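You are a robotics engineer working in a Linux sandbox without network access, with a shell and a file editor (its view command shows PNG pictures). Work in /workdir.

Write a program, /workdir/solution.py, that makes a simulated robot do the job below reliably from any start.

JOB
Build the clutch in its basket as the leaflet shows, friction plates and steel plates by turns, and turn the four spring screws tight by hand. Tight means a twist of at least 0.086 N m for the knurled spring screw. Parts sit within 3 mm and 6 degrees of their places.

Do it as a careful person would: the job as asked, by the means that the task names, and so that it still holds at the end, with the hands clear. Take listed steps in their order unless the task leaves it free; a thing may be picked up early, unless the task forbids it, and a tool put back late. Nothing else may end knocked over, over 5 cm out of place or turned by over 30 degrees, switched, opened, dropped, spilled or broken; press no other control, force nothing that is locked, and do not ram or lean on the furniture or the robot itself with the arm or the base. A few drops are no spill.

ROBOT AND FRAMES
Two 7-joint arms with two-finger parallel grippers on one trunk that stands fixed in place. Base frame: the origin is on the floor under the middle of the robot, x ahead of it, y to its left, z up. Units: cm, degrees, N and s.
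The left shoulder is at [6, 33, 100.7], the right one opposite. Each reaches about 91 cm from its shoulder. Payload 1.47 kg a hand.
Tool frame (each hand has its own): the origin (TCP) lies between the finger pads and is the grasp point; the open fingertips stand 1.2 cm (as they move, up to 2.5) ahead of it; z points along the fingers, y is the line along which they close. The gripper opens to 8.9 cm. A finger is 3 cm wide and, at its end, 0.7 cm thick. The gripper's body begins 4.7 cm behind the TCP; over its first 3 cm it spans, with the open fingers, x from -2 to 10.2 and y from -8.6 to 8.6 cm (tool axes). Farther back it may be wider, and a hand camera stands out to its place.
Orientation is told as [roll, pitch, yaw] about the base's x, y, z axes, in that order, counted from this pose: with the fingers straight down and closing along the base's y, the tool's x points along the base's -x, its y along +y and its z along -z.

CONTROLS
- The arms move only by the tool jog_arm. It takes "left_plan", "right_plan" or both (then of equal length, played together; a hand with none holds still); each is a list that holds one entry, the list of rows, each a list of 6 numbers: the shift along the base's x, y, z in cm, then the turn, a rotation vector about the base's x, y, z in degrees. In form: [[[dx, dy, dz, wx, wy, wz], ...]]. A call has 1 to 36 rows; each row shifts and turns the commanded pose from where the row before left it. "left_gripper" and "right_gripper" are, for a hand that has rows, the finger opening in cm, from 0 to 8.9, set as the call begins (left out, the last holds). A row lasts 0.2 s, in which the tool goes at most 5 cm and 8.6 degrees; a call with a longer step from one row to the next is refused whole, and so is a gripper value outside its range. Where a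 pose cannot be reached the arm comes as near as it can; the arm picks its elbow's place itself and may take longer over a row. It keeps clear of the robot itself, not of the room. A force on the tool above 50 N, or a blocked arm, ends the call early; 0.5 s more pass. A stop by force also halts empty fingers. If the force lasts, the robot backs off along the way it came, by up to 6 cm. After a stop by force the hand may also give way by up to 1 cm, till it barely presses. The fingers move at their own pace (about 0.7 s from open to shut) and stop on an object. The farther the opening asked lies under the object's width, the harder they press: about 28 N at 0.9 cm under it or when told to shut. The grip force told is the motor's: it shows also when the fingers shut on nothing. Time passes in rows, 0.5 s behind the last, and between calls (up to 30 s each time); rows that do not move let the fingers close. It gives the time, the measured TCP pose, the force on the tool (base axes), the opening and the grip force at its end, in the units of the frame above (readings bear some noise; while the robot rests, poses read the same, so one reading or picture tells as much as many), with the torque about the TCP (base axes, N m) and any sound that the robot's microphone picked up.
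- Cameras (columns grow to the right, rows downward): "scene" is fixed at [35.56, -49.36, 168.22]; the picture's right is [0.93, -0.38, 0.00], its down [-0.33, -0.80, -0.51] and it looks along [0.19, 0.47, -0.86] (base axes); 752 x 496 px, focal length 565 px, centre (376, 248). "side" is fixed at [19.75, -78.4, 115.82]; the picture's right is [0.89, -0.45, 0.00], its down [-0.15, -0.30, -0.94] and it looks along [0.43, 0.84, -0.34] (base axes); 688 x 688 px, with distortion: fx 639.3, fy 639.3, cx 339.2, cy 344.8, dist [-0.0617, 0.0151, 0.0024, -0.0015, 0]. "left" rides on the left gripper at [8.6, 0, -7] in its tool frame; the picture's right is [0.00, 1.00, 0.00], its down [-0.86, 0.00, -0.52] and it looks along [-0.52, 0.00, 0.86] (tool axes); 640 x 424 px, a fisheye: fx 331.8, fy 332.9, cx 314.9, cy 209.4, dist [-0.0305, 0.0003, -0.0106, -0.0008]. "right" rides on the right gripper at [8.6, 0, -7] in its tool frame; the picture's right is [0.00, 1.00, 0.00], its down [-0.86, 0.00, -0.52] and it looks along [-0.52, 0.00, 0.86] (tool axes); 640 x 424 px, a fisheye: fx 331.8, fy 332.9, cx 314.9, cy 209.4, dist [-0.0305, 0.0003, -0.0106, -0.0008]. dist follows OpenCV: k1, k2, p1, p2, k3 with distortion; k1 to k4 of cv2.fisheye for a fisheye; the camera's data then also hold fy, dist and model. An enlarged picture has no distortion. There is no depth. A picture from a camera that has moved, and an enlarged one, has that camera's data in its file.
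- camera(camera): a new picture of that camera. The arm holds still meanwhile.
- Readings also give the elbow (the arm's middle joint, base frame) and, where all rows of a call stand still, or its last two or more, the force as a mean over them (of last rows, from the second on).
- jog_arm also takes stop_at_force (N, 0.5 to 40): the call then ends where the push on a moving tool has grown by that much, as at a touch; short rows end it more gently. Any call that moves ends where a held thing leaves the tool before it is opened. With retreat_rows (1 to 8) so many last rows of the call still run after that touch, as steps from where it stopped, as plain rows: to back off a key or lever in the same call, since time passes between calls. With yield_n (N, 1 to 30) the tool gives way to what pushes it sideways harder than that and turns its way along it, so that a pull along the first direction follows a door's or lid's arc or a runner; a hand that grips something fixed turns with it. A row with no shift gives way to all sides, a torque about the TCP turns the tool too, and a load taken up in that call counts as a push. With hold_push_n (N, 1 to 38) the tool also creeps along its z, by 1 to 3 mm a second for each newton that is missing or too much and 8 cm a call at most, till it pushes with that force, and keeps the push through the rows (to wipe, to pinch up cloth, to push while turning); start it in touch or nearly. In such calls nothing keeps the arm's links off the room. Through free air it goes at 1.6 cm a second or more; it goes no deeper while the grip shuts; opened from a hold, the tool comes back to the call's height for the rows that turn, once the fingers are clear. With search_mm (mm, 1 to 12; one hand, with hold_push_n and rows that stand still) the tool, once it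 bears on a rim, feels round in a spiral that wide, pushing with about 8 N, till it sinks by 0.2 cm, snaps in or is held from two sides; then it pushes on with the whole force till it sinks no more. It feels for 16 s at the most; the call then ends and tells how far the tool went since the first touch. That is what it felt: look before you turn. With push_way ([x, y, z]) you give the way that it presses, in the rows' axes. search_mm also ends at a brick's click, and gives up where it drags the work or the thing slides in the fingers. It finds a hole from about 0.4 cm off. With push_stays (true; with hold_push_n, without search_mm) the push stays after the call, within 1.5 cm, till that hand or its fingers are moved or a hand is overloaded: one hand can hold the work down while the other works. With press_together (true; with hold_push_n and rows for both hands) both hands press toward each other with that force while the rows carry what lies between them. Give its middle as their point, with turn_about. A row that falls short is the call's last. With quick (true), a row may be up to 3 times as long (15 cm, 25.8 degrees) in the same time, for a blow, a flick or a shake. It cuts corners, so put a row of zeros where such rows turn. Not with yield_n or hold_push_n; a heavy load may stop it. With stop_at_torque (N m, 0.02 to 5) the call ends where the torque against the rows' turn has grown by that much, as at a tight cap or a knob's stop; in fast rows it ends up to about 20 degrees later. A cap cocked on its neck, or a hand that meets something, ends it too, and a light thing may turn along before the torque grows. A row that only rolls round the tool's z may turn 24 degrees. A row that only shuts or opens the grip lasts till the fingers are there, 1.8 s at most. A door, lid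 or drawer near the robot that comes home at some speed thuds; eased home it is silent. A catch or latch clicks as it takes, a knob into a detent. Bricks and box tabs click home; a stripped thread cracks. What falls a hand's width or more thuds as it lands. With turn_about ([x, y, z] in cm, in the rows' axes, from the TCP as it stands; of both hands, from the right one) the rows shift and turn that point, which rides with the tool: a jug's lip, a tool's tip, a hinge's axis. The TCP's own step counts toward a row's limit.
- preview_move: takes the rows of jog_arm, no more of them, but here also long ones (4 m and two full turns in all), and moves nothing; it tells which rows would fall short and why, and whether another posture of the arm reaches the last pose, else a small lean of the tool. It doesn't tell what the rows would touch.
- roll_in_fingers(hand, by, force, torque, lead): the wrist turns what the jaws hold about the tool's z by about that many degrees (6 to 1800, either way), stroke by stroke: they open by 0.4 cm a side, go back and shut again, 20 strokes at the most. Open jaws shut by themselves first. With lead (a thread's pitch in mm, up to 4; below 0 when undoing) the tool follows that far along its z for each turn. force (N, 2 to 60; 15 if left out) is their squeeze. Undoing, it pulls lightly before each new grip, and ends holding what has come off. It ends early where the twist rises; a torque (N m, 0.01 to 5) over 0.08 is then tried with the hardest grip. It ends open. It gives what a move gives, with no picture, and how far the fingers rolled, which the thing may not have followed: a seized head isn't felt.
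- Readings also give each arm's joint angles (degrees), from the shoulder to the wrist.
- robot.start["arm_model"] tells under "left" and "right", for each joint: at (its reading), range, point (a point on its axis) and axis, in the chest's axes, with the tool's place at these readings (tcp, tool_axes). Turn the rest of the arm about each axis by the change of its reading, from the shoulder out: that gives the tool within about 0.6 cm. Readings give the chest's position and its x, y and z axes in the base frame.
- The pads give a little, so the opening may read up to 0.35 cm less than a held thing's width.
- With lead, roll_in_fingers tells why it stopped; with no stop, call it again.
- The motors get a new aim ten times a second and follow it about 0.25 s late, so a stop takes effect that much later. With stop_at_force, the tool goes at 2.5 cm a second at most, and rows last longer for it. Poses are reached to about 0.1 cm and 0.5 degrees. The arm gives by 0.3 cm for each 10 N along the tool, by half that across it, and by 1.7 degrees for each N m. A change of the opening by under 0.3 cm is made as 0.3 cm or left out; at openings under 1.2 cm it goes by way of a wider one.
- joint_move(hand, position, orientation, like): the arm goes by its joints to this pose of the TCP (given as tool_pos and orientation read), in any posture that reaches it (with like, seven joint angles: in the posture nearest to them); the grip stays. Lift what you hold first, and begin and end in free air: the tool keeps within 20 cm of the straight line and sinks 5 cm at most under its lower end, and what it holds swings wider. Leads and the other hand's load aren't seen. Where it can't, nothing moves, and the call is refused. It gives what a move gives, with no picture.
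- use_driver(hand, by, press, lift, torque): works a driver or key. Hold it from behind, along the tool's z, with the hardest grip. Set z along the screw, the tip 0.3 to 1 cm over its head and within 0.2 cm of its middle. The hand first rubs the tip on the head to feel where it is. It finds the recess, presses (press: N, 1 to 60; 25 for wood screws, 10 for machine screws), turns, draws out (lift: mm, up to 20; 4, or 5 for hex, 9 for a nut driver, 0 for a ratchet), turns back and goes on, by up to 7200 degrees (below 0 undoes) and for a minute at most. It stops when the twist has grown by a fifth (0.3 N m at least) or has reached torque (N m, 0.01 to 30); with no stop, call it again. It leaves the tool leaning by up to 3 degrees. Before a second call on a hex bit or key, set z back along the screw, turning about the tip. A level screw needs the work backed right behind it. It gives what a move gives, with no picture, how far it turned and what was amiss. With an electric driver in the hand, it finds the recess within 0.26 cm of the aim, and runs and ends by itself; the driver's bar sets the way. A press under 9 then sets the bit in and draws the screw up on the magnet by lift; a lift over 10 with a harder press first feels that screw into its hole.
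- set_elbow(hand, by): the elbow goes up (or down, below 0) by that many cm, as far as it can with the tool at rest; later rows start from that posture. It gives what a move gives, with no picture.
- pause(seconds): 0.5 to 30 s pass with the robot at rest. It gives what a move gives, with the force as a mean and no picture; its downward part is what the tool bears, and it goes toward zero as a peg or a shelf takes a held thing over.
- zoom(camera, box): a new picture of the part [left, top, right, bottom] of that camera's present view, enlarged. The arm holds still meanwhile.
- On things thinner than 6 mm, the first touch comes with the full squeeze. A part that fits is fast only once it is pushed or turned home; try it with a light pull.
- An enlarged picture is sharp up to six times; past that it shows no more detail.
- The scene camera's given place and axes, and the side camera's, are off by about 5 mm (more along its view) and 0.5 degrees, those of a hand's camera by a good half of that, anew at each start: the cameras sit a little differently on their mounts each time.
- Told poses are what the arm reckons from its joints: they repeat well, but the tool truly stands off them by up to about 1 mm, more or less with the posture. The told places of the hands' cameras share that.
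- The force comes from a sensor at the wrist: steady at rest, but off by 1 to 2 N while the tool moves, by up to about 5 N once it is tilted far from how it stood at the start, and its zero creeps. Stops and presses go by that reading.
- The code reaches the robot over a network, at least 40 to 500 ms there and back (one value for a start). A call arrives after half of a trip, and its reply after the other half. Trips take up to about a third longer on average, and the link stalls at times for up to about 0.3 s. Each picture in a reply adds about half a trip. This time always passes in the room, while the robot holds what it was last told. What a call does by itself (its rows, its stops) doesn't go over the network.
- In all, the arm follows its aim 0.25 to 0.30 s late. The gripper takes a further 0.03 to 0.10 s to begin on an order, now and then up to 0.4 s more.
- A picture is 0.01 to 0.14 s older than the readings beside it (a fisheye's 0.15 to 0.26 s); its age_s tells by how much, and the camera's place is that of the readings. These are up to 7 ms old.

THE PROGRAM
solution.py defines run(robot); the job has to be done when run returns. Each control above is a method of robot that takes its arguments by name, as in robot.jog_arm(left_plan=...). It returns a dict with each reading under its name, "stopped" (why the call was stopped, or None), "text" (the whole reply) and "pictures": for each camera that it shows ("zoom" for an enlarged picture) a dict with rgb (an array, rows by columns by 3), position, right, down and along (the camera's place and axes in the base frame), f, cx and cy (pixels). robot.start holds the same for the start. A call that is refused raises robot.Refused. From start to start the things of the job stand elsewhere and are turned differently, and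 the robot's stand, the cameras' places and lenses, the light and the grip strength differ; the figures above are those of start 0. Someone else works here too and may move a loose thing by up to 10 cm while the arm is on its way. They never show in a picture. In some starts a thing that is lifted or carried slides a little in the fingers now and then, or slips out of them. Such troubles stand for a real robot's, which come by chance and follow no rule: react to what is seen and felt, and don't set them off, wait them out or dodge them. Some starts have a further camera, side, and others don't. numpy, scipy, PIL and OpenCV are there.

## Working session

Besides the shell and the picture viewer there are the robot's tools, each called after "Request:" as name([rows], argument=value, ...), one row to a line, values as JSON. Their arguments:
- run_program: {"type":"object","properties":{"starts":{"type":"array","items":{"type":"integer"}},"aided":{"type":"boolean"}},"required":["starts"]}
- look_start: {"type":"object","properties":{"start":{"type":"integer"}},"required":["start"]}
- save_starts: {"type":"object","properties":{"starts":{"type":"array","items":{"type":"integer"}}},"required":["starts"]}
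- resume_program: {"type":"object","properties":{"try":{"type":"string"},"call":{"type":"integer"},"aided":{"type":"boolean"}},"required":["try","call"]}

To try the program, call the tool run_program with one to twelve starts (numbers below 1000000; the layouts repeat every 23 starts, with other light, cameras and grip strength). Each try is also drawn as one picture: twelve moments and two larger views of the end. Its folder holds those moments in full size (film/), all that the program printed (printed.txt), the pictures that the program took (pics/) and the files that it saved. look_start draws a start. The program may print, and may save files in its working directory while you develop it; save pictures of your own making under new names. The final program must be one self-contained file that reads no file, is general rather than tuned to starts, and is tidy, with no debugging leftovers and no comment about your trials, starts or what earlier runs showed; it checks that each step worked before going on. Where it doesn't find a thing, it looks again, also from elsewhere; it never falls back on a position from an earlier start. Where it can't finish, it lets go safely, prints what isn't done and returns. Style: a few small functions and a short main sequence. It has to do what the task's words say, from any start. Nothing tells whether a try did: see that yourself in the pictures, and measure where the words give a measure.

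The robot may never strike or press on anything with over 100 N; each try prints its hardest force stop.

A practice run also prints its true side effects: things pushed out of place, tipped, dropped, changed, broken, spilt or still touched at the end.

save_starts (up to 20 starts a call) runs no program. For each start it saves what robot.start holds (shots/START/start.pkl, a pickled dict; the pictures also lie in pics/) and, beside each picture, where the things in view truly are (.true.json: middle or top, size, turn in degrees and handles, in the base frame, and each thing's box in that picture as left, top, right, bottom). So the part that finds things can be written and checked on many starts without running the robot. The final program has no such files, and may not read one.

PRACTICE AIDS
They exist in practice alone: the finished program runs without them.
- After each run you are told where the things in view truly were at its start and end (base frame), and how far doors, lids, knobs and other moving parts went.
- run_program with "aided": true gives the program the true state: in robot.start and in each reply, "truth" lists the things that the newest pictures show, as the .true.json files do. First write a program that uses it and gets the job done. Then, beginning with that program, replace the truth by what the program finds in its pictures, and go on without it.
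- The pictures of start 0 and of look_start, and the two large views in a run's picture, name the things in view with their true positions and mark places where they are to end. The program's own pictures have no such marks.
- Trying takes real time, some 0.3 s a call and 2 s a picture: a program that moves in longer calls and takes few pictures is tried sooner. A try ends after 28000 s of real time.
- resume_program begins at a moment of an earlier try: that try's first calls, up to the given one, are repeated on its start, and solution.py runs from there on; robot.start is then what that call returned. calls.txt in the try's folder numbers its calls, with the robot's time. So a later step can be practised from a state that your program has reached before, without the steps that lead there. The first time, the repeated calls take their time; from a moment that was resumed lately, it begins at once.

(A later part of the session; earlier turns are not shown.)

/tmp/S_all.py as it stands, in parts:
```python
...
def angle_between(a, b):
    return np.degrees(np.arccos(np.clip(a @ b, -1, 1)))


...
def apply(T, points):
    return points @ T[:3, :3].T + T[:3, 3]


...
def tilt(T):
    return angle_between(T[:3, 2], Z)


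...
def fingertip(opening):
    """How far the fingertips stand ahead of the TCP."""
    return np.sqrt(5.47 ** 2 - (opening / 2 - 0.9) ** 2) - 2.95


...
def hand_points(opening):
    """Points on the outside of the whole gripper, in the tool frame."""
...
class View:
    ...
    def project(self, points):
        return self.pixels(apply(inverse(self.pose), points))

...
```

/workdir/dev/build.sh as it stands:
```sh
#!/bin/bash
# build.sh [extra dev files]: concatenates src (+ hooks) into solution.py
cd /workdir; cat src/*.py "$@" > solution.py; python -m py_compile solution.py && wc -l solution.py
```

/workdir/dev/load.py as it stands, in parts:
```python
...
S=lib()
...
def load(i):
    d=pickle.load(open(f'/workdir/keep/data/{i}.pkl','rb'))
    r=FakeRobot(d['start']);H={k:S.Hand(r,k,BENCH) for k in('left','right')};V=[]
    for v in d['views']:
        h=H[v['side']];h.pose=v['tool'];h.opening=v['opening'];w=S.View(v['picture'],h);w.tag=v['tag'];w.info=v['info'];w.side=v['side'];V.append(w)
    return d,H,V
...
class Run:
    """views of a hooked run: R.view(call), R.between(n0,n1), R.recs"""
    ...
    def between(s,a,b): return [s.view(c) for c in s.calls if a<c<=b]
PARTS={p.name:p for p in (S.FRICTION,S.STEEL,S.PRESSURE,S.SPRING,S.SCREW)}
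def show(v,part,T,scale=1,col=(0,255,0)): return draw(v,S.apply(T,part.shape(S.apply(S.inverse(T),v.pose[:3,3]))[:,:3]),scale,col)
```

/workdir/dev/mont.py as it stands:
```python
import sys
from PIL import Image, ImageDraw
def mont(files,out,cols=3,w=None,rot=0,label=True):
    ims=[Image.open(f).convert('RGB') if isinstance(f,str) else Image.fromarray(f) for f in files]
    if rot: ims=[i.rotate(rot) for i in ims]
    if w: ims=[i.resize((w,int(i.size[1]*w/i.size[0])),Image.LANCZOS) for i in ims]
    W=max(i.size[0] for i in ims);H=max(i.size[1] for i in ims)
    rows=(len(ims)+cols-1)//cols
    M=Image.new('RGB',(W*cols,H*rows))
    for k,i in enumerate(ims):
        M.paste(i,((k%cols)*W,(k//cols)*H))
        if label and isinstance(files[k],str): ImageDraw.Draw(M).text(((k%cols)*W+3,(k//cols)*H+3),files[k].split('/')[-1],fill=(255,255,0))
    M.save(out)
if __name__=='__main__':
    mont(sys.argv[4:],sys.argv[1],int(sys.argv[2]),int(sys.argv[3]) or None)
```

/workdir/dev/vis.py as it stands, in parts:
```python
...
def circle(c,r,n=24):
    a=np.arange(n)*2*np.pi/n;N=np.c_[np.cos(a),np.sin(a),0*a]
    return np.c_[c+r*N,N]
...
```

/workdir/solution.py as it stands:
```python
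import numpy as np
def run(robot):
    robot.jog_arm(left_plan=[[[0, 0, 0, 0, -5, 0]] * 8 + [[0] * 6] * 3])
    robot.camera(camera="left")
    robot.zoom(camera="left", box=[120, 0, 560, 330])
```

Request:
run_program(starts=[1], aided=true)

```text
start 1: the program ran to its end; ended at 3 s after 3 calls; force stops 0; side effects: none; picture: runs/023_start1/film.png
truly, at the start (base frame, cm): brown friction plate middle [50.4, 30.9, 75.5], turned -90.0 degrees; plain steel plate middle [49.5, -3.9, 75.5], turned -82.0 degrees; brown friction plate middle [50.4, 46.3, 75.5], turned -72.0 degrees; plain steel plate middle [48.7, -18.8, 75.5], turned -60.0 degrees; brown friction plate middle [65.0, 33.3, 75.5], turned -54.0 degrees; red pressure plate middle [61.7, 55.3, 76.0], turned 164.0 degrees; clutch spring middle [68.3, -1.2, 75.1], turned 73.0 degrees; clutch spring middle [60.3, -5.7, 75.1], turned -174.0 degrees; clutch spring middle [61.3, -14.9, 75.1], turned -117.0 degrees; clutch spring middle [61.9, -20.3, 75.1], turned -113.0 degrees; knurled spring screw middle [59.4, 1.0, 75.0], turned -38.0 degrees; knurled spring screw middle [79.5, -13.0, 75.0], turned 84.0 degrees; knurled spring screw middle [66.7, -5.9, 75.0], turned -53.0 degrees; knurled spring screw middle [74.9, -18.8, 75.0], turned -7.0 degrees; wooden plate rest middle [49.1, -11.3, 74.7], turned -93.0 degrees; wooden plate rest middle [50.4, 38.6, 74.7], turned -90.0 degrees
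truly, at the end (base frame, cm): brown friction plate middle [50.4, 30.9, 75.5], turned -90.0 degrees; plain steel plate middle [49.5, -3.9, 75.5], turned -82.0 degrees; brown friction plate middle [50.4, 46.3, 75.5], turned -72.0 degrees; plain steel plate middle [48.7, -18.8, 75.5], turned -60.0 degrees; brown friction plate middle [65.0, 33.3, 75.5], turned -54.0 degrees; red pressure plate middle [61.7, 55.3, 76.0], turned 164.0 degrees; clutch spring middle [68.3, -1.2, 75.1], turned 73.0 degrees; clutch spring middle [60.3, -5.7, 75.1], turned -174.0 degrees; clutch spring middle [61.3, -14.9, 75.1], turned -117.0 degrees; clutch spring middle [61.9, -20.3, 75.1], turned -113.0 degrees; knurled spring screw middle [59.4, 1.0, 75.0], turned -38.0 degrees; knurled spring screw middle [79.5, -13.0, 75.0], turned 84.0 degrees; knurled spring screw middle [66.7, -5.9, 75.0], turned -53.0 degrees; knurled spring screw middle [74.9, -18.8, 75.0], turned -7.0 degrees; wooden plate rest middle [49.1, -11.3, 74.7], turned -93.0 degrees; wooden plate rest middle [50.4, 38.6, 74.7], turned -90.0 degrees
```

```bash
cd /workdir && dev/build.sh dev/hook.py; ls runs/023_start1/pics; python -c "
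from PIL import Image;import glob
f=glob.glob('runs/023_start1/pics/*zoom.png')[0];i=Image.open(f);print(i.size);i.resize((i.size[0]*3//2,i.size[1]*3//2),Image.LANCZOS).save('/tmp/v/a.png')"
```

```text
1093 solution.py
000_left.json
000_left.png
000_right.json
000_right.png
000_scene.json
000_scene.png
000_side.json
000_side.png
002_left.json
002_left.png
003_zoom.json
003_zoom.png
(640, 640)
```

View /tmp/v/a.png

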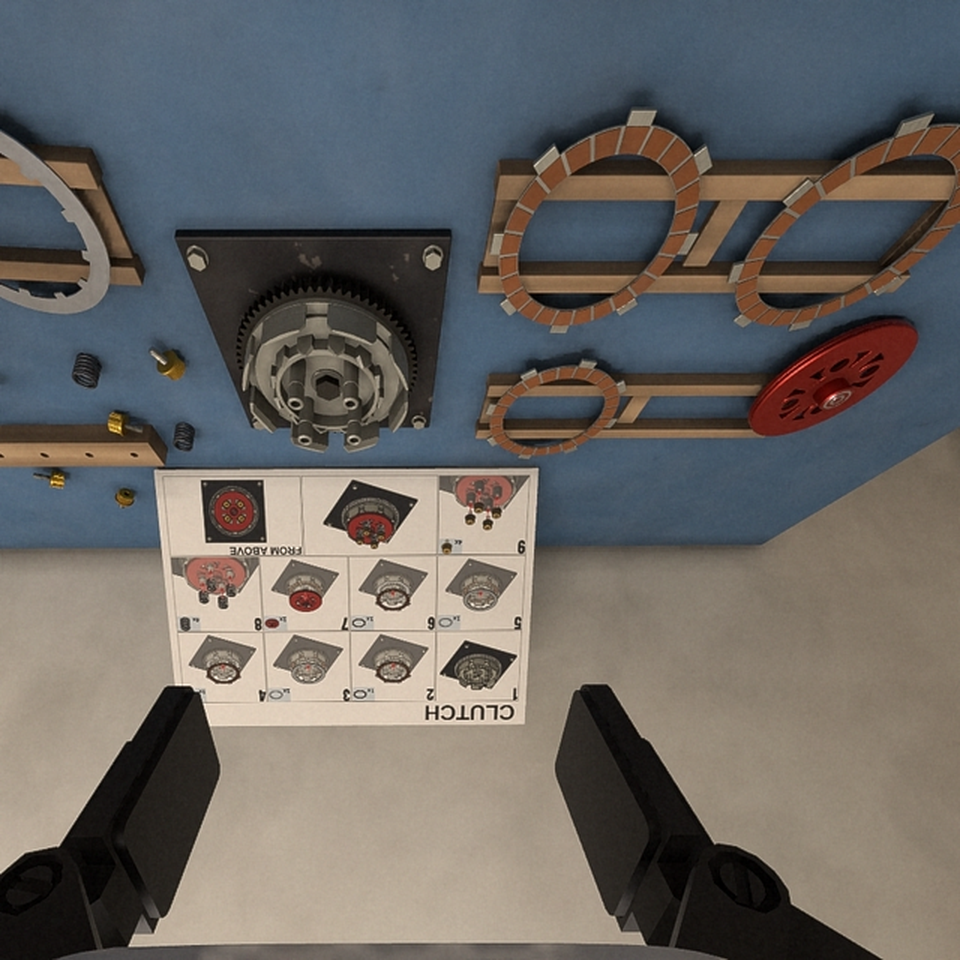

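```bash
cd /workdir; sed -n 3,16p runs/022_start13/log.txt | cut -c1-170; cat > /tmp/t2.py <<'E'
import sys; sys.path.insert(0,'/workdir/dev')
from load import *
from mont import mont
ims=[]
def tips(v,T,op): 
    P=S.hand_points(round(op,1));return S.apply(T,P[P[:,2]>S.fingertip(op)-.5])
for name,calls in (('022_start13',(41,45,47,115)),('022_start7',(67,138,181)),('022_start19',(114,))):
    R=Run(name)
    for r in R.recs:
        if r[0] in('reach','refit') and any(abs(r[2]-c)<=0 for c in calls):
            v=R.between(r[1],r[2])[-1];p=PARTS[r[3]]
            im=show(v,p,r[4] if r[0]=='reach' else r[5])
            if r[0]=='reach':
                for u in v.project(tips(v,r[4]@r[5],5.6)): cv2.circle(im,tuple(u.astype(int)),2,(255,0,0),-1)
            ims.append(im);print(name,r[0],r[2])
mont(ims,'/tmp/v/a.png',4,480)
E
python /tmp/t2.py
```

```text
[34 96s] candidates friction plate [[68.0, 35.0], [54.0, 53.0], [53.0, 37.0]]
[39 104s] inspect l friction plate q0.91 [68.48 35.33 75.5 ] tilt 0 err [-0.02  0.03  0.  ] true tilt 0 0.7s
[39 104s] plan l cost 0.0 crowd 4.3 w6.72 lean 0 goal [0.   0.   5.63] 0.4s
[41 108s]   reach_for q0.88 [68.48 35.33 75.5 ] tilt 0 err [-0.02  0.03  0.  ] true tilt 0
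[42 113s]   lower off 0.05 F [ 0.1 -0.4  0.3] j [-10.  44.  11.  88. -10.  49.  -1.]
[45 116s]   refit q0.43 moved [-0.07 -0.02 -0.01  0.14  0.55  0.09] [68.42 35.39 79.95] tilt 1 err [-0.58  0.59  4.45] true tilt 0
[47 120s] refit TROUBLE the friction plate is not where it was
[47 120s] place TROUBLE the friction plate is not where it was
[50 130s]    jog_arm ["stopped in row 15 (left hand): the force on the tool changed by as much as was asked; the commanded pose now lies on the row's line, as far along a
[50 130s]   lower off 0.43 F [ 0.2 -0.5  0.8] j [-9. 44.  9. 87. -9. 50. -2.]
[50 130s] put_back
[57 142s] inspect l friction plate q0.51 ('NONE at', array([63.98, 14.  , 77.81])) 1.1s
[59 146s] candidates friction plate [[53.0, 37.0], [54.0, 53.0], [69.0, 35.0]]
[64 156s] inspect l friction plate q0.99 [53.06 36.98 75.47] tilt 0 err [-0.04 -0.02 -0.03] true tilt 0 0.7s
022_start13 reach 41
022_start13 refit 45
022_start13 reach 115
022_start7 reach 67
022_start7 reach 138
022_start19 reach 114
```

View /tmp/v/a.png

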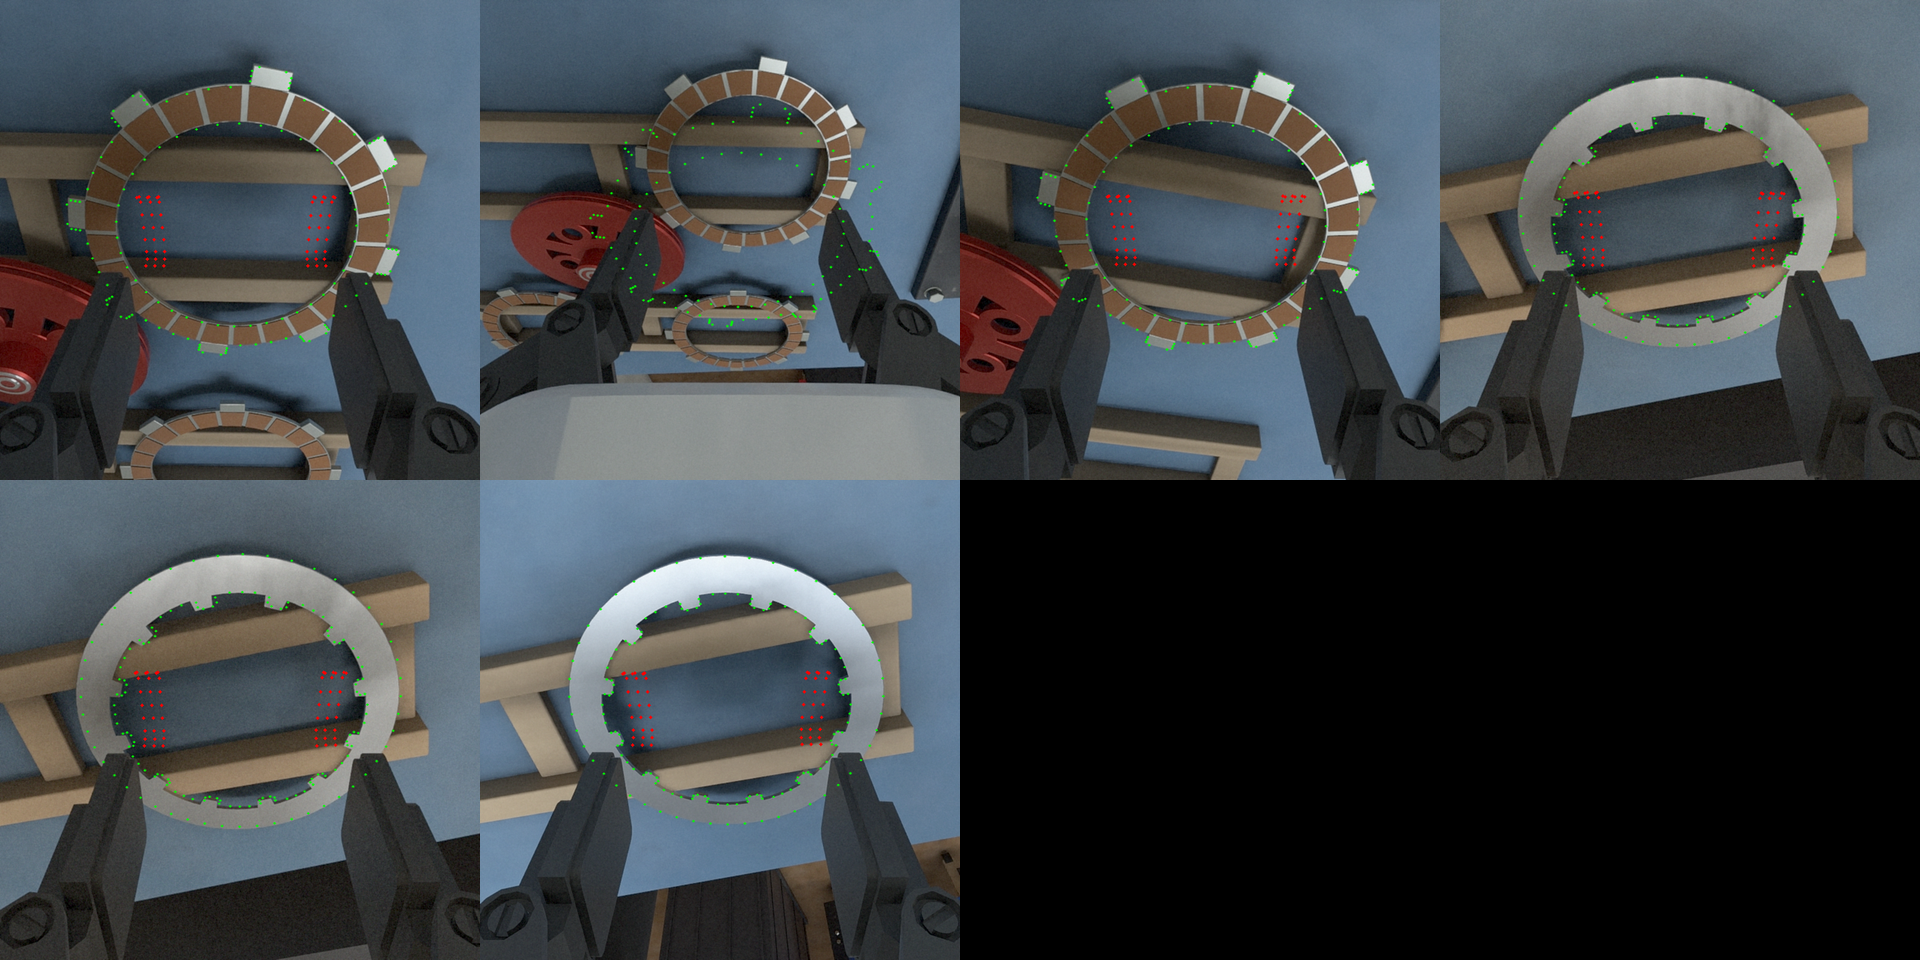

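```bash
cd /workdir && cat > /tmp/t3.py <<'E'
import sys; sys.path.insert(0,'/workdir/dev')
from load import *
C={'friction plate': -.15, 'steel plate': -.1, 'pressure plate': .3, 'spring': 0, 'screw': -.2}
rows=[]
for name in sorted(glob.glob('/workdir/runs/'+sys.argv[1]+'_start*')):
    d=pickle.load(open(name+'/recs.pkl','rb'));prev=None
    for r in d['recs']:
        if r[0]!='refit': continue
        v=d['views'][r[2]];T=r[4];c=S.apply(T,S.Z*C[r[3]])
        ts=[t for t in v['truth'] if r[3] in t['name'] and ('screw' not in t['name'] or r[3]=='screw') and 'block' not in t['name']]
        if not ts: continue
        t=min(ts,key=lambda t:np.linalg.norm(t['centre']-c));e=(t['centre']-c)@v['tool'][:3,:3]
        first=prev is None or r[2]-prev[0]>4
        rows.append((r[3],first,round(S.angle_between(T[:3,2],-v['tool'][:3,2])),e,t['tilt']-S.tilt(T)))
        if r[3] in('spring','screw') and (np.linalg.norm(e)>.22 or abs(rows[-1][4])>4) or np.linalg.norm(e)>.3: print(name[-7:],r[2],r[3],'lift' if first else 'place','lean',rows[-1][2],e,'dtilt %.0f'%rows[-1][4])
        prev=(r[2],)
for p in C:
    for f in(True,False):
        E=np.array([x[3] for x in rows if x[0]==p and x[1]==f]); print(p,f,len(E),'med',np.median(E,0),'90%',np.percentile(abs(E),90,axis=0))
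E
python /tmp/t3.py 022; sed -n '/^\[49[0-9] /,/^\[510 /p' runs/022_start1/log.txt | cut -c1-150 | tail -9
```

```text
start13 45 friction plate lift lean 0 [0.59 0.59 4.45] dtilt -0
start13 95 steel plate lift lean 0 [-0.07  0.01 -0.31] dtilt -0
start13 216 steel plate place lean 14 [ 0.   -0.06 -0.29] dtilt 2
start16 194 spring place lean 12 [0.05 0.2  0.18] dtilt -0
start16 215 spring lift lean 12 [0.05 0.15 0.17] dtilt -0
start19 93 friction plate lift lean 0 [ 0.06  0.05 -0.34] dtilt -0
start19 385 screw place lean 98 [0.27 0.06 0.15] dtilt 1
_start2 138 friction plate lift lean 0 [-0.    0.01 -0.4 ] dtilt 2
_start2 284 spring place lean 90 [-0.02 -0.01 -0.24] dtilt 2
start20 174 pressure plate place lean 12 [0.13 0.07 0.29] dtilt 1
_start7 89 steel plate lift lean 0 [-0.    0.02 -0.42] dtilt -0
_start7 352 spring place lean 0 [ 0.   -0.06 -0.22] dtilt -0
friction plate True 24 med [-0.01  0.02 -0.16] 90% [0.1  0.11 0.32]
friction plate False 23 med [-0.01  0.   -0.04] 90% [0.08 0.06 0.12]
steel plate True 16 med [-0.01  0.01 -0.23] 90% [0.08 0.09 0.3 ]
steel plate False 16 med [-0.02 -0.01 -0.05] 90% [0.08 0.08 0.18]
pressure plate True 7 med [-0.03 -0.04 -0.08] 90% [0.07 0.06 0.15]
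pressure plate False 7 med [ 0.04  0.03 -0.04] 90% [0.11 0.08 0.2 ]
spring True 28 med [-0.02 -0.01  0.02] 90% [0.07 0.1  0.1 ]
spring False 27 med [-0.02 -0.01  0.01] 90% [0.05 0.11 0.19]
screw True 32 med [ 0.01  0.01 -0.01] 90% [0.09 0.08 0.1 ]
screw False 30 med [-0.01  0.01 -0.04] 90% [0.09 0.08 0.14]
[491 1561s] plan r cost 1.0 crowd 0.0 w1.68 lean 90 goal [-1.91 -1.91  8.5 ] 0.3s
[493 1566s]   reach_for q0.84 [59.35  1.   74.96] tilt 98 err [-0.05  0.   -0.04] true tilt 100
[494 1571s]   lower off 0.06 F [0.  0.4 1.6] j [34. 59. -4. 58.  4. 71. 10.]
[497 1575s]   refit q0.00 moved [0. 0. 0. 0. 0. 0.] [59.33  1.02 79.43] tilt 98 err [ 0.03  0.02 -0.07] true tilt 99
[500 1583s]   refit q0.00 moved [0. 0. 0. 0. 0. 0.] [57.14 12.06 86.75] tilt 0 err [-0.06  0.06 -0.05] true tilt 1
[502 1588s]    jog_arm ["stopped in row 11 (right hand): the force on the tool changed by as much as was asked; the commanded pose now lies on the row
[502 1588s]   lower off 0.46 F [0.1 0.4 0.7] j [   5.   65.   22.   73.   72.   79. -134.]
[503 1606s]    jog_arm ['the right tool went since the first touch: [-0.15, -0.08, -0.14]']
[510 1620s] inspect r screw q0.75 [57.1  12.12 82.26] tilt 0 err [0.   0.02 0.06] true tilt 0 1.7s
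```

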